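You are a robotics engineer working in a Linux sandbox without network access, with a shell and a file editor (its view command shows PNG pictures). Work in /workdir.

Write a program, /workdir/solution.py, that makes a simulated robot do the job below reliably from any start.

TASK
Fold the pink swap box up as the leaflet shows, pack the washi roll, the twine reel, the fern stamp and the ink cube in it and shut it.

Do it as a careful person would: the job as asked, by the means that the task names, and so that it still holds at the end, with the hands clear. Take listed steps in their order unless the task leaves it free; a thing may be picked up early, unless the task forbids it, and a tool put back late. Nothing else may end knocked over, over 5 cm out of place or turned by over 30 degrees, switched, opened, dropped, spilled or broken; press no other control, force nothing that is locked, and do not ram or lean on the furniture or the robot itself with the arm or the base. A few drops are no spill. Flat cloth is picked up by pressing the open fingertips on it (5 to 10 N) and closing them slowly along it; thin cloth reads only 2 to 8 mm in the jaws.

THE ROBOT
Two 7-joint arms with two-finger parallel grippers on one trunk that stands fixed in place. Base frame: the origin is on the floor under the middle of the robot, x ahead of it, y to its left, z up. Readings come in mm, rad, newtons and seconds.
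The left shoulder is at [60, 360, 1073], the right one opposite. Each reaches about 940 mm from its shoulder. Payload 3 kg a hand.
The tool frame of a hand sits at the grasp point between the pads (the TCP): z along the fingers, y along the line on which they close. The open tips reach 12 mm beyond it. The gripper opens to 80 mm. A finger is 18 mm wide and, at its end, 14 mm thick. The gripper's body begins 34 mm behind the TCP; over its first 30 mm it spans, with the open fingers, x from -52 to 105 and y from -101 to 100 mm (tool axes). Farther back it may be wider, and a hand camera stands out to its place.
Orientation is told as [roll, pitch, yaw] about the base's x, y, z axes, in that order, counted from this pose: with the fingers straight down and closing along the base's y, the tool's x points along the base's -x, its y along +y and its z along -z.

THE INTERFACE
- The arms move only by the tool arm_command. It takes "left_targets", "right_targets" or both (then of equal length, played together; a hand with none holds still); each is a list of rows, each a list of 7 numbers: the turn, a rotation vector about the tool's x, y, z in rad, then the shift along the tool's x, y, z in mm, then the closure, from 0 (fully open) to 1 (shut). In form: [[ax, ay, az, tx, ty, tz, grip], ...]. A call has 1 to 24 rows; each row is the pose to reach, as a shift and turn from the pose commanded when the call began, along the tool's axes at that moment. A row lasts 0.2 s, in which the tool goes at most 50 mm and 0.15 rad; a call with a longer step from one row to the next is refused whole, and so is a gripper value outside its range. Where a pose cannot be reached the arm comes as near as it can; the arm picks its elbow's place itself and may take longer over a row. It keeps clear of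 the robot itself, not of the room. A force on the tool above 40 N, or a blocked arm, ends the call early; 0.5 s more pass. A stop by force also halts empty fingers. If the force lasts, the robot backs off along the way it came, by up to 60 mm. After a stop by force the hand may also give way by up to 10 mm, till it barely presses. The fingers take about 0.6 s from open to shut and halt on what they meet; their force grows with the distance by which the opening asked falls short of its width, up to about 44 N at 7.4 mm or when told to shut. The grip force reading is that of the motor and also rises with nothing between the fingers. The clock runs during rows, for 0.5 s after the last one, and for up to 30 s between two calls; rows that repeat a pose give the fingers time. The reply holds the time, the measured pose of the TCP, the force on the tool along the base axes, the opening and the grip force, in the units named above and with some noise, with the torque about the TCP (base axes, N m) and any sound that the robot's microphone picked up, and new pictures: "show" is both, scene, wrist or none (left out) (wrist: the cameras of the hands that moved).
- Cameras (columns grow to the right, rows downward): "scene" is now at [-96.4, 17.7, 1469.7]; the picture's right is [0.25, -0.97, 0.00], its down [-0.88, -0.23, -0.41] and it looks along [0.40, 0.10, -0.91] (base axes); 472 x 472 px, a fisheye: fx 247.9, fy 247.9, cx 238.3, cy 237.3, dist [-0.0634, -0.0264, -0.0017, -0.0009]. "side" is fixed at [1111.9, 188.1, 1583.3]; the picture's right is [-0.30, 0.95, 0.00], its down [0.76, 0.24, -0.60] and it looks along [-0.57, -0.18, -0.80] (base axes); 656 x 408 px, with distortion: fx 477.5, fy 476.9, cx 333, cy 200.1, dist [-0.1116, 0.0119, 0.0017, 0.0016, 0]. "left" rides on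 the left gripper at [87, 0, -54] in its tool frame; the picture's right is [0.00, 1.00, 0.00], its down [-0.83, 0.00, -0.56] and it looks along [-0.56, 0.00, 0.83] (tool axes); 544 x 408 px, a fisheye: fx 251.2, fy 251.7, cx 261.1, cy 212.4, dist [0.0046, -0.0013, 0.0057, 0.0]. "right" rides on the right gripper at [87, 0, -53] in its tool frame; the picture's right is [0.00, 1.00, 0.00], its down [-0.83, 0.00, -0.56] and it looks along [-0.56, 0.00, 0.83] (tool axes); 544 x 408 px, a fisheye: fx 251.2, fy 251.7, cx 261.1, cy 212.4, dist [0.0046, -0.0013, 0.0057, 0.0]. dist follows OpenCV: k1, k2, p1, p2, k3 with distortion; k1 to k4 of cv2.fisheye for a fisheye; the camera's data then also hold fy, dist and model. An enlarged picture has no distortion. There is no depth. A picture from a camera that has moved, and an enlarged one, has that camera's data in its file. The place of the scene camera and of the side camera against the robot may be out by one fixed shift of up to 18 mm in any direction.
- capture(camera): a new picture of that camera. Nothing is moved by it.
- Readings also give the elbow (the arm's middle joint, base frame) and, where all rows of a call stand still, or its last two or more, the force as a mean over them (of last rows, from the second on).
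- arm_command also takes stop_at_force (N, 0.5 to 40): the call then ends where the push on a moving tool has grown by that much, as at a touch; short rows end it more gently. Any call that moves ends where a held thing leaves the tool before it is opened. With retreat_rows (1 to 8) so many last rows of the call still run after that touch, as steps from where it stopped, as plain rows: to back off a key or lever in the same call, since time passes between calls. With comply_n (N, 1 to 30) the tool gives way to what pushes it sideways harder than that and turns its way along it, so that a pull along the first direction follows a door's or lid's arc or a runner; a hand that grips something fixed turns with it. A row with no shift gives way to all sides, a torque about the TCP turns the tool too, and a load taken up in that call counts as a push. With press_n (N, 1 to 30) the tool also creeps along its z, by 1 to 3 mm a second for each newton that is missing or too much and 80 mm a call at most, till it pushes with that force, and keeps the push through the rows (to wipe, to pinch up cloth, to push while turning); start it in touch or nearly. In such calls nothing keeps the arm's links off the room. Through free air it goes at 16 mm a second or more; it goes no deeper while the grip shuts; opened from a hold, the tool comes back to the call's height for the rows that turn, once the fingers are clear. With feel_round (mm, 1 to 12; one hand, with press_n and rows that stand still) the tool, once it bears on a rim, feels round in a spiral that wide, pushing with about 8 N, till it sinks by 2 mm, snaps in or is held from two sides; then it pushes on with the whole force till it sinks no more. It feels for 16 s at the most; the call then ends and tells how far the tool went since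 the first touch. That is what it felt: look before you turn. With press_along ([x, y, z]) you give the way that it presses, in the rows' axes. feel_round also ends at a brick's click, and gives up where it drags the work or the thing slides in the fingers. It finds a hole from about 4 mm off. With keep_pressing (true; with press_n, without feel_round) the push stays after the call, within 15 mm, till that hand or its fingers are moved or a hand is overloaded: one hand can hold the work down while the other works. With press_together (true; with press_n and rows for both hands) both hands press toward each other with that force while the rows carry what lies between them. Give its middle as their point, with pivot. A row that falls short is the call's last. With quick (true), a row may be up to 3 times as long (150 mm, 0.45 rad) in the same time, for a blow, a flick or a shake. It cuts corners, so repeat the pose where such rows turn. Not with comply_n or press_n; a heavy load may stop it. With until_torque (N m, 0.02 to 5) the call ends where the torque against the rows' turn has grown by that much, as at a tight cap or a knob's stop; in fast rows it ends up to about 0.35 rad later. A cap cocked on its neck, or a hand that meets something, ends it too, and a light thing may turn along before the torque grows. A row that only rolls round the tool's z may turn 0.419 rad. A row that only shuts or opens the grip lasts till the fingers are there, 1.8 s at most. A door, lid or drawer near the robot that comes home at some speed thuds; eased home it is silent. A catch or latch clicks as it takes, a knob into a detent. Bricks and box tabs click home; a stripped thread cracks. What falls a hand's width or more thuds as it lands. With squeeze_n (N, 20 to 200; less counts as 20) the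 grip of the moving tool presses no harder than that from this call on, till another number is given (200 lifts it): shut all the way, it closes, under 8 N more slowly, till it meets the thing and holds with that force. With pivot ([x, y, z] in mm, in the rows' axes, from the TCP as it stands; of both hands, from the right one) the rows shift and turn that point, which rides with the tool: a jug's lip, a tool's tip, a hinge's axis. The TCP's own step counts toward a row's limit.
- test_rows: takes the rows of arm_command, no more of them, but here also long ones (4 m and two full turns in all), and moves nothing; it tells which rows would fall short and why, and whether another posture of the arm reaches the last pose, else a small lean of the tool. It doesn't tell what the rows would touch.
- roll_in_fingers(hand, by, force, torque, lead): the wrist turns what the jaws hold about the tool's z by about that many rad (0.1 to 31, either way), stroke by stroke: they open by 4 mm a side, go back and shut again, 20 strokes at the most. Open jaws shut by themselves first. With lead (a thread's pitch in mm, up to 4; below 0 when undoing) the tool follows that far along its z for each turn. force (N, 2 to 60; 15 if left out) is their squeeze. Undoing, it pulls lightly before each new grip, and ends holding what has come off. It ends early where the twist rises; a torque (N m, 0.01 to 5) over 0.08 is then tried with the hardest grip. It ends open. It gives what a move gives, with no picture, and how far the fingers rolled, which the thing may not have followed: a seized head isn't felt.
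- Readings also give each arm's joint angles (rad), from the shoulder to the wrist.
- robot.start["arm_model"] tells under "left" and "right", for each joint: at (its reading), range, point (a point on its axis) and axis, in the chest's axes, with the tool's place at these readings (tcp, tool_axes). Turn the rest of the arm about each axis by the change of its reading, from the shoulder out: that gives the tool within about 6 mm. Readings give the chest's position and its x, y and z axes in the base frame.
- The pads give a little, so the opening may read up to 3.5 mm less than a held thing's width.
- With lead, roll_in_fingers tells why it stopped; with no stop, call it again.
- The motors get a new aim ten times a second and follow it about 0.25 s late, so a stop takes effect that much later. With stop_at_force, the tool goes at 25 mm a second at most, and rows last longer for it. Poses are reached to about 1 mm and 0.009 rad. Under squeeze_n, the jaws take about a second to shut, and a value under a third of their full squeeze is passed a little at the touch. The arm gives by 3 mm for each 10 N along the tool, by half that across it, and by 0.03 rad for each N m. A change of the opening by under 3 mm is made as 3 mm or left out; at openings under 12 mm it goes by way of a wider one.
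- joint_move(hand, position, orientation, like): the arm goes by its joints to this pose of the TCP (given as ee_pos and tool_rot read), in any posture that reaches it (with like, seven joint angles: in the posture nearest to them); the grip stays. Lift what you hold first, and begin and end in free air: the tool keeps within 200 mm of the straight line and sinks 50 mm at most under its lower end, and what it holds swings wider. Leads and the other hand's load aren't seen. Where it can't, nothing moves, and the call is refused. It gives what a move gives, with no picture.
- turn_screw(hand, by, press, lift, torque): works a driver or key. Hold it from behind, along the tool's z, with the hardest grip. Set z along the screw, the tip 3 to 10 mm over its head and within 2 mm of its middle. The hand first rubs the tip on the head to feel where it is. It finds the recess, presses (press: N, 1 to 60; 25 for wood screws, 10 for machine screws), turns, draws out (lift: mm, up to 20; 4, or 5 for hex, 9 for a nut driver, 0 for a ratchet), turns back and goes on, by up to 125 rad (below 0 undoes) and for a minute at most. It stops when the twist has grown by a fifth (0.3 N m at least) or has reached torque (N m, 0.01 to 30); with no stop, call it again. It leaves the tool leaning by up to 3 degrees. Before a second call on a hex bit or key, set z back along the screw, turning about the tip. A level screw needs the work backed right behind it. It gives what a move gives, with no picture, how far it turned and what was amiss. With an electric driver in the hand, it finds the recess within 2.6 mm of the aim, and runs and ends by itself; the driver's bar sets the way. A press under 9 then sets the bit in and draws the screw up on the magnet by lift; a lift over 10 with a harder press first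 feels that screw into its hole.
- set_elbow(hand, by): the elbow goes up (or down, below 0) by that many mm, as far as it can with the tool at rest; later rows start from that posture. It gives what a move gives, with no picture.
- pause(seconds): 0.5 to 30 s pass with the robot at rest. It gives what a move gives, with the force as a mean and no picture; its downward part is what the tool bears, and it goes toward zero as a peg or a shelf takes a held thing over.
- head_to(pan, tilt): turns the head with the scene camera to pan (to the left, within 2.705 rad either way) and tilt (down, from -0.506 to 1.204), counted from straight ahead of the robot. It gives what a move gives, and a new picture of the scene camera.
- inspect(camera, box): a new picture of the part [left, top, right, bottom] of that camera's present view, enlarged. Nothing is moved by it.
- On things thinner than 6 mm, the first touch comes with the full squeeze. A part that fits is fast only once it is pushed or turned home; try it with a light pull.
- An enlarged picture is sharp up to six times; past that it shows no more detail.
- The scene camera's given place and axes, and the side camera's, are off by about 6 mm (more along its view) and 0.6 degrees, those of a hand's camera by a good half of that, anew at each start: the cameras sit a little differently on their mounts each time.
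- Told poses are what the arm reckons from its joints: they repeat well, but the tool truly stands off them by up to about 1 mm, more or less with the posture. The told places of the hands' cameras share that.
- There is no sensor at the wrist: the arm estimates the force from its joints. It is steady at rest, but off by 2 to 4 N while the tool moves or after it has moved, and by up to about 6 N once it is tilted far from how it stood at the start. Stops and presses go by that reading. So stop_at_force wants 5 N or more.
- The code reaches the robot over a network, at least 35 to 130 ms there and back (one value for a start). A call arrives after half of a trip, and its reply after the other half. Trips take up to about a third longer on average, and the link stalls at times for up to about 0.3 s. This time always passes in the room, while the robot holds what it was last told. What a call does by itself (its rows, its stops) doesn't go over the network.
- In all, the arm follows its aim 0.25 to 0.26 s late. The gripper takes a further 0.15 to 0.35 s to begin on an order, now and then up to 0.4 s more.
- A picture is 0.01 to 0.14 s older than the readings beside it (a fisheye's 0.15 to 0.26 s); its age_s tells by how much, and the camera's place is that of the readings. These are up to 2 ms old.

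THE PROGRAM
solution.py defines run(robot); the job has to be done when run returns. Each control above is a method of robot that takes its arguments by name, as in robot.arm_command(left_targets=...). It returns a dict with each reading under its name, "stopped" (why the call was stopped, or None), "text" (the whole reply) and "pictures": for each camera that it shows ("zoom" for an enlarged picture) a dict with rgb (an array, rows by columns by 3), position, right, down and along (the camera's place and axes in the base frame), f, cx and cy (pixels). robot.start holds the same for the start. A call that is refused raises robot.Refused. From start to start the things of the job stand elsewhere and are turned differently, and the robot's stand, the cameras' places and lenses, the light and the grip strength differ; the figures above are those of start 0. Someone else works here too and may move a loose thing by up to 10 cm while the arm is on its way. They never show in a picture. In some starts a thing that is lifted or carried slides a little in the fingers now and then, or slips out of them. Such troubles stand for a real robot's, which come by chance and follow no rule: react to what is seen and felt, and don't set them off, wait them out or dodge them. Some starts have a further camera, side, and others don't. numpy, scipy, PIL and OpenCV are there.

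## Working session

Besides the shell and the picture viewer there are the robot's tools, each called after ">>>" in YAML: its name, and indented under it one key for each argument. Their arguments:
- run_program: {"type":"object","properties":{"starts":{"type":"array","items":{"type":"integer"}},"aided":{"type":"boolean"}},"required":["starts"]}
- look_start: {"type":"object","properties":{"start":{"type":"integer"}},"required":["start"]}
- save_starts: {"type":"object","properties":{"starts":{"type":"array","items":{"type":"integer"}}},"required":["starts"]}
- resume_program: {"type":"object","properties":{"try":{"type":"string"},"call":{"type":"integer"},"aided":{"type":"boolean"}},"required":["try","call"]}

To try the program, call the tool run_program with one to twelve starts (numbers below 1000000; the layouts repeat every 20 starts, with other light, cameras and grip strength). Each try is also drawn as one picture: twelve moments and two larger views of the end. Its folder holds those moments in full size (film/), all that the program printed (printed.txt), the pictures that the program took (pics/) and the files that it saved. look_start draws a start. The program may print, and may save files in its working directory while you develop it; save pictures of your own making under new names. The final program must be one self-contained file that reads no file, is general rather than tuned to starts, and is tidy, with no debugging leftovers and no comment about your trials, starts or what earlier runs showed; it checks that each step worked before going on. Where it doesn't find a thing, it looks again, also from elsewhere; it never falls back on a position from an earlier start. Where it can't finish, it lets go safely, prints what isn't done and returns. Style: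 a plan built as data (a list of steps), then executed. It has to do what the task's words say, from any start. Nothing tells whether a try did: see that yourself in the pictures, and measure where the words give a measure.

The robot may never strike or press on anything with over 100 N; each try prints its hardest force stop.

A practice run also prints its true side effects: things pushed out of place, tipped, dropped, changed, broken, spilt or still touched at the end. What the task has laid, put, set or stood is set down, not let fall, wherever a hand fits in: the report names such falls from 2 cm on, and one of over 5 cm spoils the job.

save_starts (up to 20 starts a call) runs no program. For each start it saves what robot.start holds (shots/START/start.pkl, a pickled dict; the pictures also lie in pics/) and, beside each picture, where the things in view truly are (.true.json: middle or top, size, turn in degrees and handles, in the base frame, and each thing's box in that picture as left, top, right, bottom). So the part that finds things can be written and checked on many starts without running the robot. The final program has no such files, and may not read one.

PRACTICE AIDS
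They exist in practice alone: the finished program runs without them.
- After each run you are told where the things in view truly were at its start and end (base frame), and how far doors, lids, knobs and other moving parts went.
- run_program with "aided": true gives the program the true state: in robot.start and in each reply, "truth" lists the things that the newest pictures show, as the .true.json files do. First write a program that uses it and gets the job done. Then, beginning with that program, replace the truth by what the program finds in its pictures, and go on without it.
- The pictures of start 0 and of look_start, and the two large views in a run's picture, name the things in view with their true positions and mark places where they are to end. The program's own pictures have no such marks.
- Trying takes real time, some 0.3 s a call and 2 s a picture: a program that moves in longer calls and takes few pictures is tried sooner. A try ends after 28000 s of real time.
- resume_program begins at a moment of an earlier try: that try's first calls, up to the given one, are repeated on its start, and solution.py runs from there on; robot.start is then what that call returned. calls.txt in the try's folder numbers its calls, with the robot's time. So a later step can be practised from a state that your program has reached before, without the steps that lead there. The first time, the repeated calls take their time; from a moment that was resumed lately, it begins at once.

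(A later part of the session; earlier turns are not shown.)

View /workdir/my/a.png

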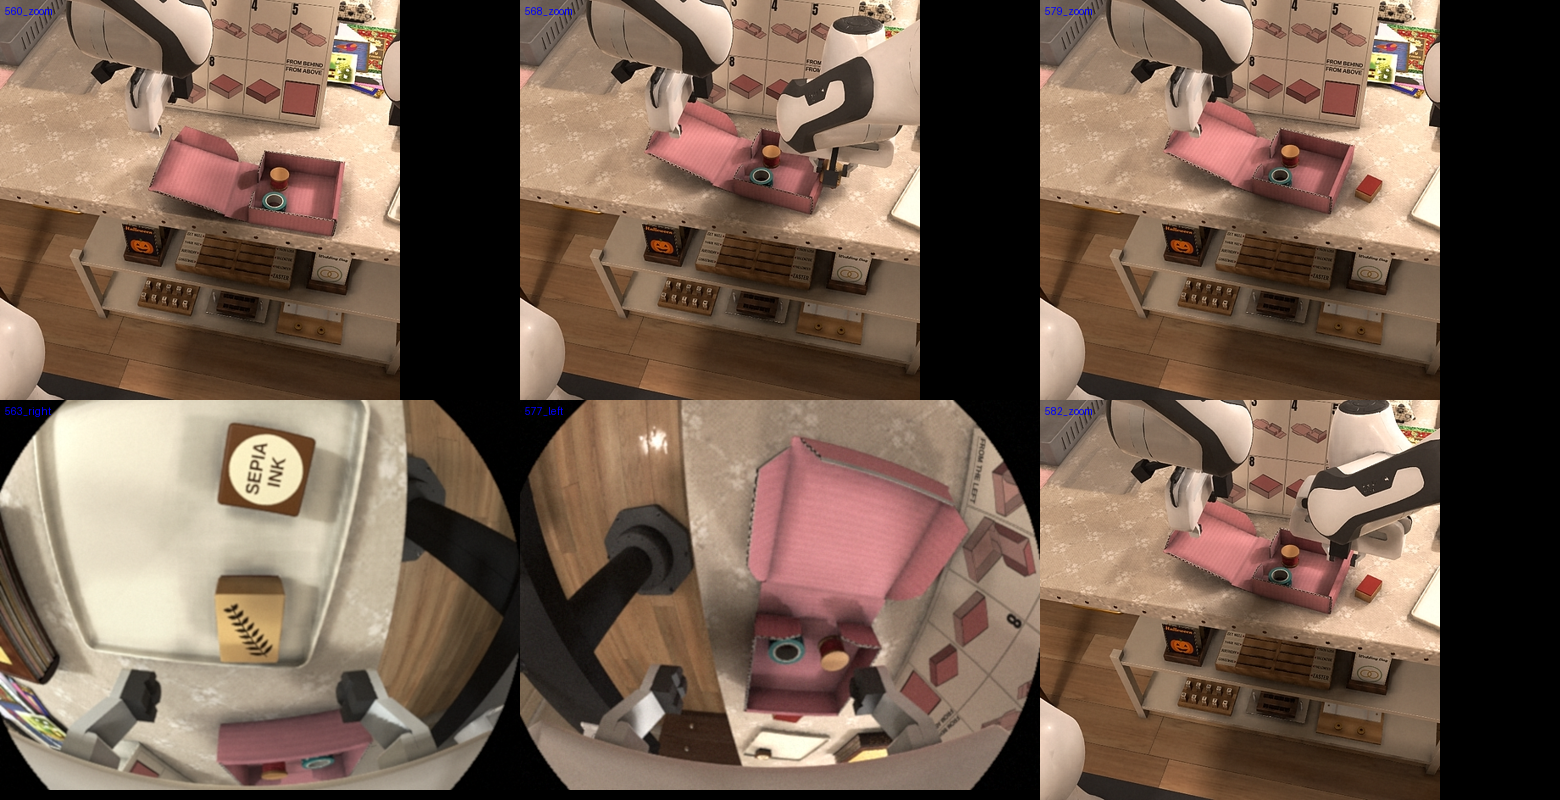

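```bash
cd /workdir && cmp solution.py /tmp/solution_095.py && wc -l solution.py src/*.py && ls runs | tail -15 && cat mkf.sh mkd.sh show.sh
```

```text
  1927 solution.py
    53 src/1_head.py
   185 src/2_arms.py
   145 src/3_model.py
   339 src/4a_view.py
   175 src/4b_sight.py
   110 src/4c_goods.py
   817 src/5_job.py
   103 src/6_plan.py
    58 src/dev_drop.py
    83 src/dev_log.py
     6 src/dev_pack.py
     4 src/dev_quiet.py
    61 src/dev_sight.py
    24 src/dev_tail.py
  4090 total
092_start108268
092_start125
092_start344494
093_start134
094_start134
095_start410000
095_start421121
095_start432242
095_start443363
095_start454484
095_start465505
095_start476626
095_start487747
095_start498868
095_start509989
#!/bin/bash
# final build
cat src/1_head.py src/2_arms.py src/3_model.py src/4a_view.py src/4c_goods.py src/4b_sight.py src/5_job.py src/6_plan.py > solution.py && python3 -m py_compile solution.py
#!/bin/bash
# development build
cat src/1_head.py src/2_arms.py src/3_model.py src/4a_view.py src/4c_goods.py src/4b_sight.py src/5_job.py src/6_plan.py src/dev_tail.py src/dev_log.py src/dev_quiet.py "$@" > solution.py && python3 -m py_compile solution.py
#!/bin/bash
r=$(ls -d runs/* | tail -${1:-1} | head -1); echo $r; grep -v 'left the tool$' $r/log.txt | sed 's/^ *v[0-9]* \(\[[^]]*\]\).*fit.*/ box \1/; s/array//g; s/  */ /g' | cut -c1-170
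```

```bash
cd /workdir && cat src/5_job.py
```

```text
# ---------------------------------------------------------------------------------------------- the job

CRUISE = 150                                # fingertips this high over the table clear the open box
SHORTEST_REACH = 480                        # nearer than this the left wrist cannot turn to the box


class Station(NamedTuple):
    """Where the box's middle should stand for a part of the work."""
    x: float                                # what suits the arms best
    y: float
    depth: tuple                            # least and greatest distance from the table's edge
    room: float                             # least distance from the tray


STATIONS = {
    'blank': Station(0, 170, (40, 40), 205),
    'ears': Station(SHORTEST_REACH, 170, (40, 122), 205),
    'lid': Station(0, 60, (42, 42), 105),
    'wing': Station(520, 60, (42, 82), 98),
    'goods': Station(520, 60, (82, 130), 98),
    'shutting': Station(520, 148, (82, 130), 170),
}


class Job:
    """What is known of the scene, and moves that are given in the box frame."""

    def __init__(self, robot):
        self.arms = Arms(robot)
        self.sight = Sight(robot, self.arms)
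        self.attempt = 0
        self.untouched = False              # whether the hands have left the box alone since the last look
        self.holder = 'left'                # the hand that last pinned the card
        self.seated = False                 # whether the rolled wall has been pressed down firmly
        self.missed = False                 # whether the jaws have closed beside the item that they were to take
        self.placed = set()                 # the goods that have been set down in the box

    @property
    def angle(self):
        return self.sight.angles

    def pose(self, point, axes, by=TIP, width=None, place=None):
        """The pose that puts the tool's point `by` at a point of the box frame."""
        x, y, yaw = self.sight.place if place is None else place
        frame = turn(z=yaw)
        return Pose(vec(x, y, self.sight.table) + frame @ (vec(*point) - axes @ by), frame @ axes, width)

    def go(self, hand, point, axes, by=TIP, width=None, **options):
        return self.arms.go(hand, self.pose(point, axes, by, width), **options)

    def fly(self, hand, point, axes, by=TIP, width=None, height=CRUISE):
        self.arms.fly(hand, self.pose(point, axes, by, width), self.sight.table + height)

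    def rise(self, hand, height=CRUISE):
        self.arms.rise(hand, self.sight.table + height)

    def before_touching(self):
        if self.untouched:
            self.sight.check_box_stayed()
        self.untouched = False

    def press(self, hand, point, axes, newtons, width, by=TIP, keep=True, doubt=6):
        """Comes down on the card at a point, whose height is known within doubt, and pins it there."""
        point = vec(*point)
        self.fly(hand, point + 55 * UP, axes, by, width)
        self.before_touching()
        self.go(hand, point + doubt * UP, axes, by, step=15)
        self.go(hand, point - doubt * UP, axes, by, step=2, stop_at_force=6)
        self.arms.bear(hand, newtons, keep)
        self.holder = hand
        off = self.arms.measured(hand).position[2] - self.pose(point, axes, by).position[2]
        if abs(off) > doubt or self.arms.force(hand)[2] < newtons / 3:
            raise Trouble('the card is not where the hand was to hold it')

    def pin_end(self, hand, newtons):
        """Pins the wall that still lies flat at this hand's end of the floor, leaning away from the other hand."""
        sy = 1 if hand == 'left' else -1
        self.press(hand, (12, 103 * sy, 6), attitude(-90 * sy, 0, 25 * sy), newtons, 60)

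    def stand_back(self, height=CRUISE + 10):
        """Takes the hands to where their cameras see the whole box, one from each end."""
        inward = max(0.0, SHORTEST_REACH - self.sight.place[0])
        posts = {'left': self.pose((inward, 240, height), attitude(-90), width=FULL_OPENING),
                 'right': self.pose((0, -180, height), attitude(90), width=FULL_OPENING)}
        for hand in HANDS:
            self.rise(hand)
        for hand in sorted(HANDS, key=lambda h: np.linalg.norm(self.arms.aim[h].position - posts[OTHER[h]].position)):
            self.arms.fly(hand, posts[hand], self.sight.table + CRUISE)
        for hand in HANDS:
            self.arms.swing_elbow(hand)

    def look(self, loose, expected):
        """Finds the box anew, and the angles of the creases that may have moved."""
        for height in (CRUISE + 10, CRUISE + 60, CRUISE + 110):
            try:
                self.stand_back(height)
            except Trouble as trouble:
                print(f'Trouble in standing back: {trouble}')
                self.let_go()
                continue
            if self.sight.find_box(loose, expected):
                self.untouched = True
                return
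        raise Trouble('the box is not to be seen')

    def let_go(self):
        """Sets down what is carried and frees both hands, the one that pins the card last."""
        for hand in (OTHER[self.holder], self.holder):
            try:
                self.arms.settle(hand)
                if hand == 'right' and self.arms.carrying:
                    self.arms.carrying = False
                    above = self.arms.aim[hand].tip[2] - self.sight.table
                    self.arms.go(hand, self.arms.aim[hand].raised(3 - above), stop_at_force=6)
                if 4 < self.arms.opening(hand) < 50:
                    self.arms.jaws(hand, self.arms.opening(hand) + 10, squeeze_n=200)
                self.rise(hand)
            except Trouble as trouble:
                print(f'The {hand} hand could not rise: {trouble}')
                self.arms.swing_elbow(hand, slack=np.inf)

    def station(self, name):
        """Where on the table the box has to stand for a part of the work, as x, y and yaw."""
        station = STATIONS[name]
        y = max(station.y, self.sight.tray_end + station.room)
        edge = self.sight.edge_at(y)
        return vec(np.clip(station.x, edge + station.depth[0], edge + station.depth[1]), y, self.sight.edge_yaw)

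    def knows_table(self):
        return self.sight.edge_point is not None

    def knows_goods(self):
        return self.sight.tray_end is not None

    def stands_at(self, name, slack=1.0):
        """Whether the box is near enough to a station; slack widens what is allowed."""
        return bool(np.all(abs(self.sight.place - self.station(name)) < slack * vec(5, 14, 2.5)))

    def within_reach(self, name):
        return self.sight.place[0] > min(self.station(name)[0], SHORTEST_REACH) - 15 and self.stands_at(name, 4)

    def strip_depth(self):
        """How far from the table's edge the middle of the front strip's end lies."""
        x, y, _ = self.pose((0, -170, 0), FINGERS_DOWN).position
        return x - self.sight.edge_at(y)

    def overhangs(self, name):
        return self.angle['front wall'] > 20 or 28 < self.strip_depth() < 49 and self.stands_at(name, 2)

    def strip_is_creased(self):
        return self.angle['wall top'] + self.angle['inner wall'] > 28

    def wall_is_rolled(self):
        return self.arms.clicks > 0 or 78 < self.angle['front wall'] < 105

    def tabs_are_home(self):
        return self.seated and self.arms.clicks > 0

    def back_is_creased(self):
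        return self.angle['back wall'] + self.angle['lid'] > 6

    def lid_is_level(self):
        return self.angle['back wall'] + self.angle['lid'] > 176

    def holds(self, item):
        off = self.sight.in_box_frame(self.sight.spots[item.name].middle) - item.slot
        return item.name in self.placed and bool(np.linalg.norm(off) < 9)


def survey(job):
    """Finds the blank and the table, trues the cameras on the blank and feels the table's height."""
    sight, arms = job.sight, job.arms
    sight.spot_blank()
    middle = vec(np.clip(sight.place[0], 520, 590), np.clip(sight.place[1], 60, 170), 0)
    views = []
    for hand, point, axes in (('right', (-60, -300, 200), attitude(45)),
                              ('left', (0, 60, 200), attitude(0)),
                              ('left', (60, 80, 200), attitude(180)),
                              ('left', (30, 240, 180), attitude(-90)),
                              ('right', (0, -100, 200), attitude(0)),
                              ('right', (0, -60, 200), attitude(180, -15, 0)),
                              ('right', (30, -180, 180), attitude(90))):
        arms.fly(hand, job.pose(point, axes, width=FULL_OPENING, place=middle), sight.table + 180)
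        views.append(sight.view(hand))
    views.append(sight.view('scene'))
    sight.calibrate(views)
    job.untouched = True
    job.fly('right', (0, -260, CRUISE), attitude(90))
    job.press('left', (10, 20, CARD), attitude(0), 10, FULL_OPENING, keep=False, doubt=25)
    sight.table = arms.measured('left').tip[2] - CARD - 0.3
    sight.calibrate(views, table_is_felt=True)
    sight.edge_point, sight.edge_yaw = find_edge(views[:-1], sight.table, sight.place)
    job.stand_back()


def search_for(job, items, least=GOOD_MATCH):
    """Looks down on the table from one place after another until all these goods have been seen."""
    sight, missing = job.sight, items
    places = [sight.spots[item.name].middle[:2] for item in items if item.name in sight.spots][:1]
    places += [(sight.edge_at(y) + depth, y) for y, depth in
               ((-170, 120), (-40, 120), (-300, 120), (80, 100), (-170, 190), (-420, 120))]
    for x, y in places:
        job.arms.fly('right', Pose(vec(x, y - 20, sight.table + 170), attitude(90), FULL_OPENING),
                     sight.table + CRUISE)
        view = sight.view('right')
        missing = [item for item in missing if not sight.find(view, item, (x, y), least)]
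        if not missing:
            return
    raise Trouble('not to be seen: ' + ', '.join(item.name for item in missing))


def find_tray(job):
    """Finds the goods; their square tells how far the tray reaches toward the box."""
    unseen = [item for item in ITEMS if item.name not in job.sight.spots]
    search_for(job, unseen, FAIR_MATCH if job.attempt else GOOD_MATCH)
    middles = np.array([spot.middle for spot in job.sight.spots.values()])
    job.sight.tray_middle = middle = middles.mean(axis=0)
    job.sight.tray_end = middle[1] + np.clip((middles[:, 1].max() - middle[1]) / GOODS_HALF, 1, 1.42) * TRAY_HALF


def drag_blank(job, station):
    """Slides the blank under the open fingertips of both hands, or of the left where the right is too far."""
    arms, before = job.arms, job.sight.place.copy()
    way = job.station(station) - before
    if way[0] < -60:
        way[0] += 15                        # a long way toward the table's edge ends short of it
    way *= 1.12                             # the card lags behind the fingers
    holds = {'left': ((10, 150, CARD), attitude(0), FULL_OPENING), 'right': ((12, -102, CARD), attitude(90), 60)}
    if not all(reaches('right', job.pose(*holds['right'][:2], place=place)) for place in (before, before + way)):
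        holds, way[2] = {'left': ((10, 20, CARD), attitude(0), FULL_OPENING)}, 0
    for hand, (point, axes, width) in holds.items():
        job.press(hand, point, axes, 10, width, keep=False)
    shares = np.linspace(0, 1, 5)[1:]
    arms.move({hand: [arms.aim[hand].turned(turn(z=way[2] * share), vec(*before[:2], 0)).shifted(*way[:2] * share)
                      for share in shares] for hand in holds}, step=6, swing=1.7)
    job.sight.shift_box(before + way / 1.12)


def grip_front_wall(job):
    job.fly('right', (0, FRONT_MIDDLE, 70), attitude(180), width=30)
    job.before_touching()
    if not job.go('right', (0, FRONT_MIDDLE, 24), attitude(180), stop_at_force=10):
        raise Trouble('the fingers did not pass the front wall')
    job.arms.jaws('right', 0, squeeze_n=30)
    if not 6 < job.arms.opening('right') < 14:
        raise Trouble('the front wall is not in the jaws')


def free_front_wall(job):
    job.seated = False                      # handling lifts the inner wall a little
    job.arms.jaws('right', 28, squeeze_n=200)
    job.rise('right')


def move_box(job, station):
    """Slides the box by its front wall."""
    goal = job.station(station)
    grip_front_wall(job)
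    job.arms.go('right', job.pose((0, FRONT_MIDDLE, 24), attitude(180), place=goal), step=15, swing=3, dwell=1)
    job.sight.shift_box(goal)
    free_front_wall(job)


def against(hinge, outward, angle, reach, axes):
    """Where the shut fingers' tip stands while they bear on a flap's outside, reach from its crease."""
    outward = vec(*outward, 0)
    normal = outward * sin(angle) - UP * cos(angle)
    inward = -normal @ axes
    corner = np.tanh(inward / 0.1) * (FINGER_WIDTH / 2 - 1, FINGER_THICKNESS - 1, 0) - UP + inward
    along = np.cross(outward, UP)
    offset = axes @ corner
    offset -= offset @ along * along
    return vec(*hinge) + reach * (outward * cos(angle) + UP * sin(angle)) + normal * CARD / 2 - offset


class Flap(NamedTuple):
    """A flat flap that one hand folds over with its shut fingers while the other pins the card."""
    hand: str
    hinge: tuple                            # the point of the crease where the fingers work
    outward: tuple
    width: float
    attitudes: tuple                        # of the hand, at the start and with the flap laid over
    fold_to: float                          # past its goal, since card springs back
    seconds: float
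    holder: tuple                           # point, attitude and opening of the other hand
    rock: float = 0.0                       # tilt over the table's edge that lifts it; 0 where it overhangs


LID_HOLDER = ((-23, 193, 7), (42, -22.3, -20.1), 76)
FLAPS = {
    'far side': Flap('left', (FLOOR_X, 62), (1, 0), SIDE_WIDTH, ((0, 25, 0), (0, 25, 0)), 156, 12,
                     ((-25, -56, 6), (90, 0, -20), 76), rock=10),
    'near side': Flap('right', (-FLOOR_X, -56), (-1, 0), SIDE_WIDTH, ((180, -30, 0), (180, -30, 0)), 156, 12,
                      ((30, 37, 5), (-180, 18, 0), 68)),
    'far wing': Flap('left', (LID_X, 235), (1, 0), WING_WIDTH, ((-14, 25, 10), (-14, 25, 10)), 112, 0.5,
                     LID_HOLDER, rock=10),
    'tuck': Flap('left', (43, 268), (0, 1), TUCK_WIDTH, ((-100, 0, 23), (-100, 0, 23)), 172, 12,
                 LID_HOLDER, rock=13),
    'near wing': Flap('right', (-LID_X, 184), (-1, 0), WING_WIDTH, ((153, -28, -8), (152, -44, -8)), 117, 0.5,
                      ((16, 195, 6), (-158, 22.3, 9), 76)),
}


def fold_flap(job, name):
    """Gets the fingers under a flap, folds it past its goal and holds it there for a while."""
    flap, arms = FLAPS[name], job.arms
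    hand, holder = flap.hand, OTHER[flap.hand]
    hinge, outward, start = (*flap.hinge, CARD / 2), vec(*flap.outward, 0), attitude(*flap.attitudes[0])

    def on_flap(angle):
        first, last = np.array(flap.attitudes)
        axes = attitude(*first + (last - first) * np.interp(angle, (60, 150), (0, 1)))
< truncated lines 313-525 >
...150, 225), attitude(-90))
    arms.go('left', *map(inside, (62, 50, 40, 30, 20, 10, 0)), step=14, dwell=2)
    arms.go('left', *map(inside, (10, 20, 30, 40)), step=20)
    free_front_wall(job)


GRIP_HEIGHT = 10                            # of the fingertips over an item's foot; just clears the tray's rim
HOVER = 48                                  # over the grip, while the hand looks at the item
SWEEP = 40                                  # round the middle of a held item, with the fingers
CLEARANCE = 11                              # under a held item, which may slide down a little
HEADROOM = 40                               # under the shut lid


def hang(spot):
    """How far an item reaches below the fingertips at most. One that leans is gripped just under its middle."""
    return spot.height / 2 - 6 if spot.axes is None else GRIP_HEIGHT


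def room_for(job, item, pose):
    """How far the open jaws at a pose round an item stay from the walls and from the other goods."""
    across = np.linspace(-1, 1, 13) * (pose.width / 2 + FINGER_THICKNESS)
    points = pose.position + np.array(list(product((-9, 0, 9), across))) @ pose.axes[:, :2].T
    gaps = [other.gap_to(points[:, :2]).min() for other in job.sight.others(item) if other.top > pose.tip[2] - 2]
    if job.sight.table + RIM > pose.tip[2] - 2:
        out = abs(job.sight.in_box_frame(points) - (0, 1)).max(axis=1)
        gaps.append(71 - out.max() if job.sight.is_in_box(pose.position) else out.min() - 83)
    return min(gaps, default=np.inf)


def best_hold(job, spot):
    """The pose of the open jaws, square on an item's faces, that leaves the fingers most room."""
    tips = max(spot.top - spot.height + hang(spot), job.sight.table + FOOT + GRIP_HEIGHT)

    def hold(yaw, play, aside):
        x, y, _ = spot.middle + turn(z=yaw)[:, 0] * aside
        return Pose(vec(x, y, tips + TIP[2]), attitude(yaw), spot.width(yaw) + play)

    def worth(yaw, play, aside):
        room = min(room_for(job, spot.item, hold(yaw, play, aside)), play / 2)
        return room - abs(aside) / 2 - spot.width(yaw) / 3 - abs(yaw - 90) / 100

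    square_on = [yaw for yaw in span(0, 180, 1.5)
                 if spot.width(yaw) < min(spot.width(yaw - 1.5), spot.width(yaw + 1.5)) + 0.1]
    options = product(square_on, (16, 10, 6), (-6, 0, 6) if spot.axes is None else (0,))
    return hold(*max(options, key=lambda option: worth(*option)))


def hover_over(job, item):
    """Brings the open right hand over an item, and looks until the item is seen right below it."""
    sight = job.sight
    for _ in range(4):
        spot = sight.spots[item.name]
        above = best_hold(job, spot).raised(HOVER)._replace(width=FULL_OPENING)
        job.arms.fly('right', above, max(job.arms.aim['right'].tip[2], above.tip[2]))
        if sight.confirm(sight.view('right'), item) or spot.axes is None:
            return sight.spots[item.name]
        search_for(job, [each for each in ITEMS if each.name not in job.placed])
    raise Trouble(f'the {item.name} does not stay in its place')


def pick_up(job, spot):
    """Closes the jaws on an item that lies below the hand. Returns the hand's pose."""
    arms, hold = job.arms, best_hold(job, spot)
    arms.go('right', hold.raised(HOVER), dwell=3)
    if not arms.go('right', hold, stop_at_force=8):
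        raise Trouble(f'the fingers met something beside the {spot.item.name}')
    arms.jaws('right', 0, squeeze_n=20)
    least = spot.item.height if spot.axes is None else spot.width(hold.yaw)
    job.missed = not least - 5 < arms.opening('right') < spot.width(hold.yaw) + 8
    if job.missed:
        raise Trouble(f'the {spot.item.name} is not in the jaws')
    arms.carrying = True
    return hold._replace(width=None)


def carry(job, spot, goal):
    """Takes the held item over a pose, no higher than what lies below asks for, so that a slip does little harm."""
    sight = job.sight
    poses = [job.arms.aim['right'], goal]
    if sight.is_in_box(poses[0].position) != sight.is_in_box(goal.position):      # keeps away from the corners
        poses.insert(1, job.pose((0, FRONT_MIDDLE, 0), attitude((poses[0].yaw + goal.yaw) / 2)))
    turns = [vec(*pose.position[:2], pose.yaw) for pose in poses]
    stops = np.vstack([turns[0]] + [np.linspace(a, b, int(np.linalg.norm((b - a)[:2]) / 20) + 2)[1:]
                                    for a, b in zip(turns, turns[1:])])
    to_wall = abs((abs(sight.in_box_frame(stops)) - (FLOOR_X, FLOOR_Y)).max(axis=1))
    below = sight.table + np.where(to_wall < SWEEP, RIM, TRAY_RIM)
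    for other in sight.others(spot.item):
        near = other.gap_to(stops[:, :2]) < SWEEP
        below[near] = np.maximum(below[near], other.top)
    heights = maximum_filter1d(below, 3) + CLEARANCE + hang(spot) + TIP[2]
    job.arms.go('right', *(Pose(vec(x, y, z), attitude(yaw)) for (x, y, yaw), z in zip(stops, heights)),
                step=25, dwell=1)
    job.arms.settle('right')


def set_down(job, spot, pose):
    """Carries the held item to a pose, lowers it until it stands and lets go of it there."""
    arms = job.arms
    carry(job, spot, pose)
    job.before_touching()
    arms.go('right', pose.raised(4 - hang(spot)), stop_at_force=8)
    if arms.measured('right').position[2] > pose.position[2] + 14:
        raise Trouble(f'the {spot.item.name} met something on its way down')
    arms.carrying = False
    arms.jaws('right', min(arms.opening('right') + (20 if spot.axes is None else 7), FULL_OPENING))
    arms.go('right', pose.raised(HOVER), step=15, squeeze_n=200)


def move_item(job, spot, place, yaw=None):
    """Picks an item up and sets it down at a place, or back where it was if something is in the way."""
    hold = pick_up(job, spot)
    yaw = hold.yaw if yaw is None else wrap(yaw, hold.yaw if spot.item.period else 100, 180)
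    try:
        set_down(job, spot, Pose(vec(*place[:2], job.sight.table + CARD + hang(spot) + TIP[2]), attitude(yaw)))
    except Trouble as trouble:
        job.untouched = False
        if 'left the tool' in str(trouble):
            job.arms.carrying = False
            job.sight.spots[spot.item.name] = Spot(spot.item, job.arms.measured('right').position)
        else:
            set_down(job, spot, hold)
        raise
    middle = vec(*place[:2], job.sight.table + FOOT + spot.height / 2)
    job.sight.spots[spot.item.name] = spot.moved(middle - spot.middle, yaw - hold.yaw)


def topple(job, spot):
    """Tips an item that stands on its edge over toward the middle of the tray."""
    way = spot.axes[:2, 2] * np.sign(spot.axes[:, 2] @ (job.sight.tray_middle - spot.middle))
    yaw = wrap(np.degrees(np.arctan2(way[1], way[0])) + 90, 90, 180)
    top = Pose(vec(*spot.middle[:2], spot.top - 8 + TIP[2]), attitude(yaw), 0)
    behind = top.shifted(*-way * (spot.item.height / 2 + 23))
    job.arms.jaws('right', 0)
    job.arms.go('right', behind.raised(25), dwell=1)
    if not job.arms.go('right', behind, stop_at_force=8):
        raise Trouble(f'the fingers met something beside the {spot.item.name}')
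    job.arms.go('right', top.shifted(*way * (spot.item.height - 16)), step=4, dwell=2)


def draw_inward(job, spot):
    """Draws an item out of a corner under the shut fingertips, while the left hand pins the lid."""
    x, y = job.sight.in_box_frame(spot.middle)
    rear = np.clip(1.25 * y, -56, 56)       # held there, it slides rather than tips
    job.press('left', (0, 200, 6), attitude(-90), 22, 76)
    job.press('right', (x, rear, spot.middle[2] - job.sight.table + 15), attitude(90), 7, 0, keep=False, doubt=15)
    way = turn(z=job.sight.place[2]) @ (-0.15 * x, -0.5 * y, 0)
    job.arms.go('right', job.arms.aim['right'].shifted(*way[:2]), step=4, dwell=2)
    job.let_go()


def pack(job, item):
    """Sets an item down in its corner of the box. One that leans or stands too tall is laid flat on the tray first."""
    sight = job.sight
    job.placed.discard(item.name)
    if not job.attempt:
        sight.watch(item)
    elif job.missed or not sight.trace(item):
        job.missed = False
        search_for(job, [item])
    spot = hover_over(job, item)
    if not job.attempt:
        sight.watch(item)                   # again, since someone may have moved it
    if job.attempt % 2 and sight.is_in_box(spot.middle) and room_for(job, item, best_hold(job, spot)) < 3:
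        draw_inward(job, spot)
    elif spot.height < HEADROOM:
        yaw = 90 if spot.rolls else item.slot_yaw       # so that it cannot roll into the way of a wing
        move_item(job, spot, job.pose((*item.slot, 0), FINGERS_DOWN).position, yaw + sight.place[2])
        job.arms.jaws('right', FULL_OPENING)
        if sight.confirm(sight.view('right'), item):
            job.placed.add(item.name)
    elif spot.axes is None or np.linalg.norm(spot.middle - sight.home) > 45:
        move_item(job, spot, sight.home)
    else:
        topple(job, spot)


def on_lid(lid, reach, off):
    """The y and z of a point reach from the lid's crease and off its outside, with the back wall up."""
    return vec(FLOOR_Y - reach * sin(lid) + off * cos(lid), CARD / 2 + WALL + reach * cos(lid) + off * sin(lid))


RIDGE_X = 19.0                              # where a left finger leads the lid, so that the other meets the far wing


def push_lid_over(job):
    """Pushes the lid up and over from behind with one left finger while the right hand pins the front wall."""
    one_finger, x = (0, -(FULL_OPENING + FINGER_THICKNESS) / 2, 12), RIDGE_X - FINGER_THICKNESS / 2
    back, lid, low = job.angle['back wall'], job.angle['lid'], attitude(-90, 0, 25)
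    end = FLOOR_Y + WALL * cos(back) + LID_LENGTH * cos(back + lid)
    lying = back + lid < 35
    if lying:
        job.fly('left', (x, end + 40, 60), low, one_finger, FULL_OPENING)
    job.press('right', (0, FRONT_MIDDLE - 1, RIM), attitude(90, 0, -30), 15, 56, by=(8, 0, 12))
    if lying:
        job.go('left', (x, end + 40, 7), low, one_finger)
        job.go('left', (x, end + 6, 7), low, one_finger, step=10)
    way = [(a, 0, np.interp(a, (5, 50), (139, 130))) for a in (5, *span(10, 90, 10))]
    way += [(90, 10, 130), (90, 20, 132), (90, 30, 134), (90, 38, 136)]
    job.arms.go('left', *(behind_lid(job, *w, x, one_finger) for w in way if w[0] + w[1] > back + lid - 30),
                step=12, dwell=2)


def guide_wings_in(job):
    """Brings the lid over, squeezes both wings inward and lowers them between the sides."""
    arms, near = job.arms, attitude(33, -30, -10)

    def astride(lid, width, roll=30, lean=5):
        """One left finger holds the lid's ridge down; the other crosses the far wing's front edge."""
        point = on_lid(lid, LID_LENGTH, 0) + (-1, 1.6)
        return job.pose((RIDGE_X, *point), attitude(-93, roll, lean), (0, -width / 2, 12), width)

    def beside(lid, out):
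        """The right fingers stand outside the near wing."""
        corner = (*np.sign(near[0, :2]) * (FINGER_WIDTH / 2, FINGER_THICKNESS), 12)
        return job.pose((-out, *on_lid(lid, 122, -17)), near, corner, 0)

    def release(lid):
        arms.move({'left': [astride(lid, 74, 27)], 'right': [beside(lid, 92)]}, step=5, dwell=2)
        job.go('right', (-120, -130, CRUISE), attitude(50, -10, -10))

    def give_up(lid, reason):
        """Lets the lid rise along its arc, so that it does not kick the box away."""
        release(lid)
        arms.go('left', *(astride(a, 74, np.interp(a, (20, 40), (0, 27)), np.interp(a, (0, 40), (30, 5)))
                          for a in span(lid, -10, 5)), step=6)
        job.go('left', (40, 170, 240), attitude(-90, 0, 20), width=FULL_OPENING)
        job.go('left', (40, 270, 200), attitude(-90))
        raise Trouble(reason)

    push_lid_over(job)
    arms.go('left', astride(41, 80, 0, 38), astride(41, 80, 0, 15), astride(41, 80, 24), step=6, dwell=1)
    job.rise('right', 62)
    job.go('right', (0, -120, 70), attitude(90, 0, -30))
    job.go('right', (-110, -110, 110), attitude(52, -20, -15), width=0)
    arms.go('right', beside(41, 115), dwell=1)
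    arms.settle('right')
    arms.go('right', beside(41, 92), dwell=2)
    slack = arms.force('left') - arms.force('right')
    for width, roll, out in ((70, 27, 79), (55.5, 30, 65)):
        arms.move({'left': [astride(41, width, roll)], 'right': [beside(41, out)]}, step=3, dwell=3)
    if job.attempt == 0 and (arms.force('left') - arms.force('right') - slack)[0] < 3:
        give_up(41, 'the box slipped out from between the fingers')
    free = arms.force('left')[2]
    for angles in ((44, 47), (50, 53), (56, 59, 62)):
        arms.move({'left': [astride(a, 55.5) for a in angles], 'right': [beside(a, 65) for a in angles]},
                  step=4, dwell=2)
        if arms.force('left')[2] > free + 9:
            give_up(angles[-1], 'the wings have caught on the sides')
    release(62)
    job.rise('left')


def shut_lid(job):
    """Lowers the lid with the left hand while the right one leads the tuck in behind the front wall."""
    arms, guide, corner = job.arms, attitude(90, 0, -38), (-FINGER_WIDTH / 2, 0, 12)

    def cupping(lid):
        """One finger stands behind the back wall, the other lies on the lid."""
        behind = vec(FLOOR_Y + CARD / 2 + 0.5, 33)
        points = np.array([on_lid(lid, reach, CARD / 2) for reach in span(30, 100, 0.1)])
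        y, z = behind - points[np.argmin(abs(np.linalg.norm(points - behind, axis=1) - FULL_OPENING))]
        return job.pose((0, *behind), attitude(0, 0, np.degrees(np.arctan2(-z, y))),
                        (0, FULL_OPENING / 2, 12), FULL_OPENING)

    def leading(lid):
        reach, slope = np.interp(lid, (68, 80), (18, 8)), 90 + lid + 98
        point = on_lid(lid, LID_LENGTH, 0) + reach * vec(cos(slope), sin(slope))
        return job.pose((0, *point + CARD / 2 * vec(sin(slope), -cos(slope))), guide, corner)

    now = job.angle['lid']
    first = cupping(now - 4)
    behind = turn(z=job.sight.place[2]) @ (0, 12, 0)
    if now < 80:
        job.fly('right', (0, -115, 70), guide, corner, width=0)
    arms.fly('left', first._replace(position=first.position + 2 * behind + 50 * UP), job.sight.table + CRUISE)
    job.before_touching()
    arms.go('left', first._replace(position=first.position + behind), first, step=8)
    if now < 80:
        now = max(now, 68)
        arms.go('left', cupping(now), step=5, dwell=1)
        job.go('right', (0, -100, 66), guide, corner)
        arms.go('right', leading(now), step=4, dwell=2)
        angles = span(now, 81, 3)[1:]
        arms.move({'left': [cupping(a) for a in angles], 'right': [leading(a) for a in angles]}, step=2, dwell=2)
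        arms.go('right', job.pose((0, -100, 75), guide, corner), job.pose((0, -150, 110), guide, corner))
    for lid in (85, 90, 94):
        arms.go('left', cupping(lid), step=3, dwell=2)
        if arms.force('left')[2] > 18:
            break
    last = arms.aim['left']
    arms.go('left', last._replace(position=last.position + behind / 2 + 8 * UP), step=5)
```

```bash
cd /workdir && sed -n 313,526p src/5_job.py
```

```text
        reach = flap.width * np.interp(angle, (0, 60, 130), (0.86, 0.79, 0.74))
        return job.pose(against(hinge, flap.outward, angle, reach, axes), axes)

    under = against(hinge, flap.outward, 0, flap.width - 5, start)
    lowest = abs(start[2, :2]) @ (FINGER_WIDTH / 2, FINGER_THICKNESS)
    under[2] = lowest + 1.5 if flap.rock else under[2] - 16
    outside = under + 17 * outward
    point, lean, width = flap.holder
    aside = (*outside[:2], CRUISE), start   # where the hand waits, clear of the other arm
    if hand == 'right':
        aside = (outside[0] - 20, -130, 90), attitude(flap.attitudes[0][0], -10, 0)
    job.fly(hand, *aside, width=0)
    job.press(holder, point, attitude(*lean), 10 if flap.rock else 22, width, keep=not flap.rock)
    job.go(hand, outside + 45 * UP, start)
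    job.go(hand, outside, start, step=20)
    if flap.rock:
        level, y = arms.aim[holder], arms.aim[holder].position[1]
        tilt = turn(*turn(z=job.sight.edge_yaw) @ (0, -flap.rock, 0))
        arms.go(holder, level.turned(tilt, vec(job.sight.edge_at(y), y, job.sight.table)), swing=2.3, dwell=2)
    job.go(hand, under, start, step=10)
    if flap.rock:
        arms.go(holder, level, swing=1.7, dwell=2)
        arms.bear(holder, 22)
    top = flap.fold_to + 6 * job.attempt
    arms.go(hand, *map(on_flap, span(30 if flap.rock else 0, top, 10)), step=6, dwell=2)
    arms.pause(flap.seconds + 5 * job.attempt)
    arms.go(hand, *map(on_flap, span(top, 0.35 * top, 20)), step=15)
    job.go(hand, outside + 45 * UP, start, step=20)
    job.go(hand, *aside)


def fold_ears(job, end):
    """Swings the two ears of one end inward with the inside of an open finger."""
    sy, hand = (-1, 'right') if end == 'front' else (1, 'left')
    width, axes = 40, attitude(-90 * sy)

    def on_ear(sx, angle):
        reach = np.interp(angle, (0, 60, 90, 90.1, 150), (43, 39, 43, 30, 32))
        x, y = vec(80, EAR_Y) + reach * vec(-sin(angle), cos(angle)) + CARD / 2 * vec(cos(angle), sin(angle))
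        pad = x - (FINGER_THICKNESS if angle > 90 else 0)
        return vec(sx * (pad - width / 2), sy * (y + FINGER_WIDTH / 2), 6)

    job.pin_end(OTHER[hand], 20)
    for side, sx in (('far', 1), ('near', -1)):
        if job.angle[f'{side} {end} ear'] > 76:
            continue
        start = on_ear(sx, min(job.angle[f'{side} {end} ear'], 0)) + (sx * 14, 0, 0)
        job.fly(hand, start + 60 * UP, axes, width=width, height=66)
        job.go(hand, start, axes, step=25)
        angles = (*span(0, 120, 15), 130, 140 + 4 * job.attempt)
        job.arms.go(hand, *(job.pose(on_ear(sx, a), axes) for a in angles), step=8, dwell=1)
        job.arms.pause(6 + 5 * job.attempt)
        job.arms.go(hand, *(job.pose(on_ear(sx, a), axes) for a in (130, 110, 95, 80)))
        job.rise(hand, 66)


def square_sides(job):
    """Nudges the sides upright again after their ears have pulled them outward."""
    width, axes = 50, attitude(-90)
    job.pin_end('right', 15)
    for sx in (-1, 1):
        away, home = sx * (98 - width / 2), sx * (FLOOR_X + 0.4 - job.attempt * 2 - width / 2)
        job.fly('left', (away, 45, 22), axes, width=width, height=66)
        job.go('left', (home, 45, 22), axes, step=6, dwell=2)
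        job.go('left', (away - sx * 8, 45, 22), axes, step=6)


def on_strip(roll, reach, wall=90.0):
    """The y and z of a point on the outside of the inner wall, and its normal, while it is rolled over."""
    lean = wall - 90
    top = vec(-FLOOR_Y - 43 * cos(wall), CARD / 2 + 43 * sin(wall))
    normal = vec(-cos(lean + roll), sin(lean + roll))
    point = (top + WALL_TOP * vec(sin(lean + roll / 2), cos(lean + roll / 2))
             + reach * vec(sin(lean + roll), cos(lean + roll)))
    return point + normal * CARD / 2, normal


def raise_front_wall(job):
    """Lifts the front strip from beyond the table's edge, stands it up and creases its top inward."""
    axes, corner, arms = attitude(90, 0, -25), (-7, 0, 11), job.arms
    flat = job.angle['front wall'] < 20
    x = -job.strip_depth() - 22 if flat else -35

    def lifting(angle):
        edge = vec(-FLOOR_Y - 90 * cos(angle), CARD / 2 + 90 * sin(angle)) + 12 * vec(sin(25), -cos(25))
        return job.pose((np.interp(angle, (40, 75), (x, -35)), *edge), axes, corner)

    def rolling(roll, reach, wall=90):
        return job.pose((-35, *on_strip(roll, reach, wall)[0]), axes, corner)

    arms.swing_elbow('right', -0.35)        # keeps the forearm out of line with the leaning hand
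    job.fly('right', (x, -186, 60), axes, corner, width=0)
    job.press('left', (20, 44, 6), attitude(-90, 0, 22), 20, 60)
    if flat:
        job.go('right', (x, -184, -15), axes, corner, step=25)
        job.go('right', (x, -167, -15), axes, corner, step=10)
    arms.go('right', *map(lifting, span(0 if flat else 20, 60, 10)), rolling(0, 36, 75), rolling(0, 36), step=8)
    arms.go('right', *(rolling(r, np.interp(r, (30, 60, 90), (38, 34, 28))) for r in span(15, 90, 15)), step=6)
    arms.pause(5)
    arms.go('right', rolling(60, 34), job.pose((-35, -80, 85), axes, corner),
            job.pose((-35, -130, 100), axes, corner), step=10)


CURLED = {'front wall': 52, 'wall top': 54, 'inner wall': 60}       # the strip, rolled once and let go
LOCKED = {'front wall': 89, 'wall top': 87, 'inner wall': 92}
CLOSED_UP = 10.8                            # the rolled wall is thinner than this when its tabs are over the slots


def lock_front_wall(job):
    """Rolls the inner wall down between the jaws and pushes its tabs into their slots."""
    arms, outside = job.arms, -FLOOR_Y - CARD / 2

    def rolling(roll, outer, lean, reach=28, wall=90):
        """The inner finger leads the strip; the outer one stands at y = outer."""
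        point, normal = on_strip(roll, reach, wall)
        closing = vec(cos(lean), -sin(lean))
        if normal @ closing < 0:
            point = point - 12 * closing
        width = (point[0] - outer) / cos(lean)
        return job.pose((0, *point), attitude(180, 0, lean), (0, -width / 2, 12), width)

    stages = [(50, -175, -20, 30, 40), (55, -145, -20, 30, 60), (65, -120, -20, 30, 80), (75, -104, -20, 30, 88),
              (85, -84, -20), (90, outside, -20), (105, outside, -18), (120, outside, -15),
              (135, outside, -10, 31), (150, outside, -5, 34)]
    poses = [rolling(*stage) for stage in stages]
    if job.angle['wall top'] + job.angle['inner wall'] > 75:        # curled so far that the outer finger goes first
        poses[:6] = [job.pose((0, y, 20), attitude(180, 0, -30), (0, FULL_OPENING / 2, 12), FULL_OPENING)
                     for y in (-135, outside)]
    job.fly('right', (0, -160, 100), attitude(180, 0, -20), width=poses[0].width)
    job.pin_end('left', 15)
    arms.go('right', poses[0], step=10)
    for pair in zip(poses[::2], poses[1::2]):
        arms.go('right', *pair, step=4, swing=2.9, dwell=2)
    job.angle.update(CURLED)
    for width, z in ((21, 20), (18, 20.5), (15, 21), (12, 22), (8, 22)):
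        job.go('right', (0, outside + max(width, 9) / 2, z), attitude(180), width=width, step=2, dwell=3)
    if push_tabs_in(job):
        job.angle.update(LOCKED)
    arms.jaws('right', 40)
    job.rise('right', 70)
    job.go('right', (-20, -170, 100), attitude(150))


def push_tabs_in(job):
    """Works the gripped wall up and down until it closes up over its slots. Returns whether it has."""
    arms, clicks = job.arms, job.arms.clicks
    for _ in range(4):
        for z in (24, 26, 27):
            if arms.opening('right') > CLOSED_UP:
                job.go('right', (0, FRONT_MIDDLE, z), attitude(180), step=2, dwell=3)
        for z in span(19, 1, 2):
            job.go('right', (0, FRONT_MIDDLE, z), attitude(180), step=2, dwell=2)
            if arms.clicks >= clicks + 2 or arms.force('right')[2] > 28:
                break
        if arms.opening('right') < CLOSED_UP:
            arms.go('right', arms.measured('right'), step=3)
            return True
        job.go('right', (0, FRONT_MIDDLE, 21), attitude(180), step=3, dwell=2)
    return False


def seat_front_wall(job):
    """Presses on the top of the rolled wall until it is level and both tabs have clicked home."""
    arms, y, axes = job.arms, FRONT_MIDDLE + 8, attitude(180, 0, 9)     # tilted to bear on the inner edge
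    if job.attempt and not arms.clicks:     # the tabs stand beside their slots
        job.pin_end('left', 15)
        grip_front_wall(job)
        push_tabs_in(job)
        free_front_wall(job)
    job.fly('right', (0, y, RIM + 20), axes, width=0)
    job.before_touching()
    job.go('right', (0, y, RIM + 4), axes, step=10, dwell=1)
    for z in span(RIM - 3, RIM - 19, 2):
        job.go('right', (0, y, z), axes, step=2, dwell=2)
        if arms.measured('right').tip[2] < job.sight.table + RIM - 6:
            raise Trouble('the fingers slid off the front wall')
        if arms.force('right')[2] > (23 if arms.clicks >= 2 else 31):
            job.seated = True
            job.angle.update(LOCKED)
            break
    job.go('right', (0, y, RIM + 20), axes, step=10, dwell=1)


def behind_lid(job, back, lid, reach, x=0.0, by=TIP):
    """The left hand's pose for pushing on the outside of the lid, with back wall and lid at these angles."""
    axes = attitude(-90, 0, np.interp(back, (0, 45), (25, 40)))
    hinge = (x, FLOOR_Y + WALL * cos(back), CARD / 2 + WALL * sin(back))
    return job.pose(against(hinge, (0, 1), back + lid, reach, axes), axes, by)


def raise_back_wall(job):
    """Stands the back wall up by the lid, then lays the lid back so that its flaps can be folded."""
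    arms, start = job.arms, attitude(-90, 0, 25)
    job.fly('left', (0, 330, 60), start, width=0)
    grip_front_wall(job)
    level = arms.aim['right']
    toe = job.pose((0, -FLOOR_Y - 1, 0), start, by=(0, 0, 0)).position
    arms.go('right', level.turned(turn(*turn(z=job.sight.place[2]) @ (8, 0, 0)), toe), swing=1.7, dwell=1)
    job.go('left', (0, 330, 7), start)
    job.go('left', (0, 299, 7), start, step=10)
    arms.go('right', level, swing=1.7, dwell=1)
    rising = [behind_lid(job, a, 0, np.interp(a, (0, 20, 50), (167, 165, 130))) for a in (5, *span(10, 90, 10))]
    rising += [behind_lid(job, 90, a, 130) for a in (10, 18, 25)]
    arms.go('left', *rising, step=14, dwell=2)
    arms.pause(4)
    arms.go('left', *rising[:3:-1], behind_lid(job, 32, 0, 130), job.pose((0, 330, 130), attitude(-90, 0, 40)), step=20)

    def inside(angle):
        point = (0, FLOOR_Y + 150 * cos(angle) - 12 * sin(angle), 6 + 150 * sin(angle))
        return job.pose(point, attitude(-90, 0, np.interp(angle, (0, 50), (10, 0))))

    job.go('left', (0, 310, 225), attitude(-90, 0, 6))
    job.go('left', (0, 150, 225), attitude(-90))
    arms.go('left', *map(inside, (62, 50, 40, 30, 20, 10, 0)), step=14, dwell=2)
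```

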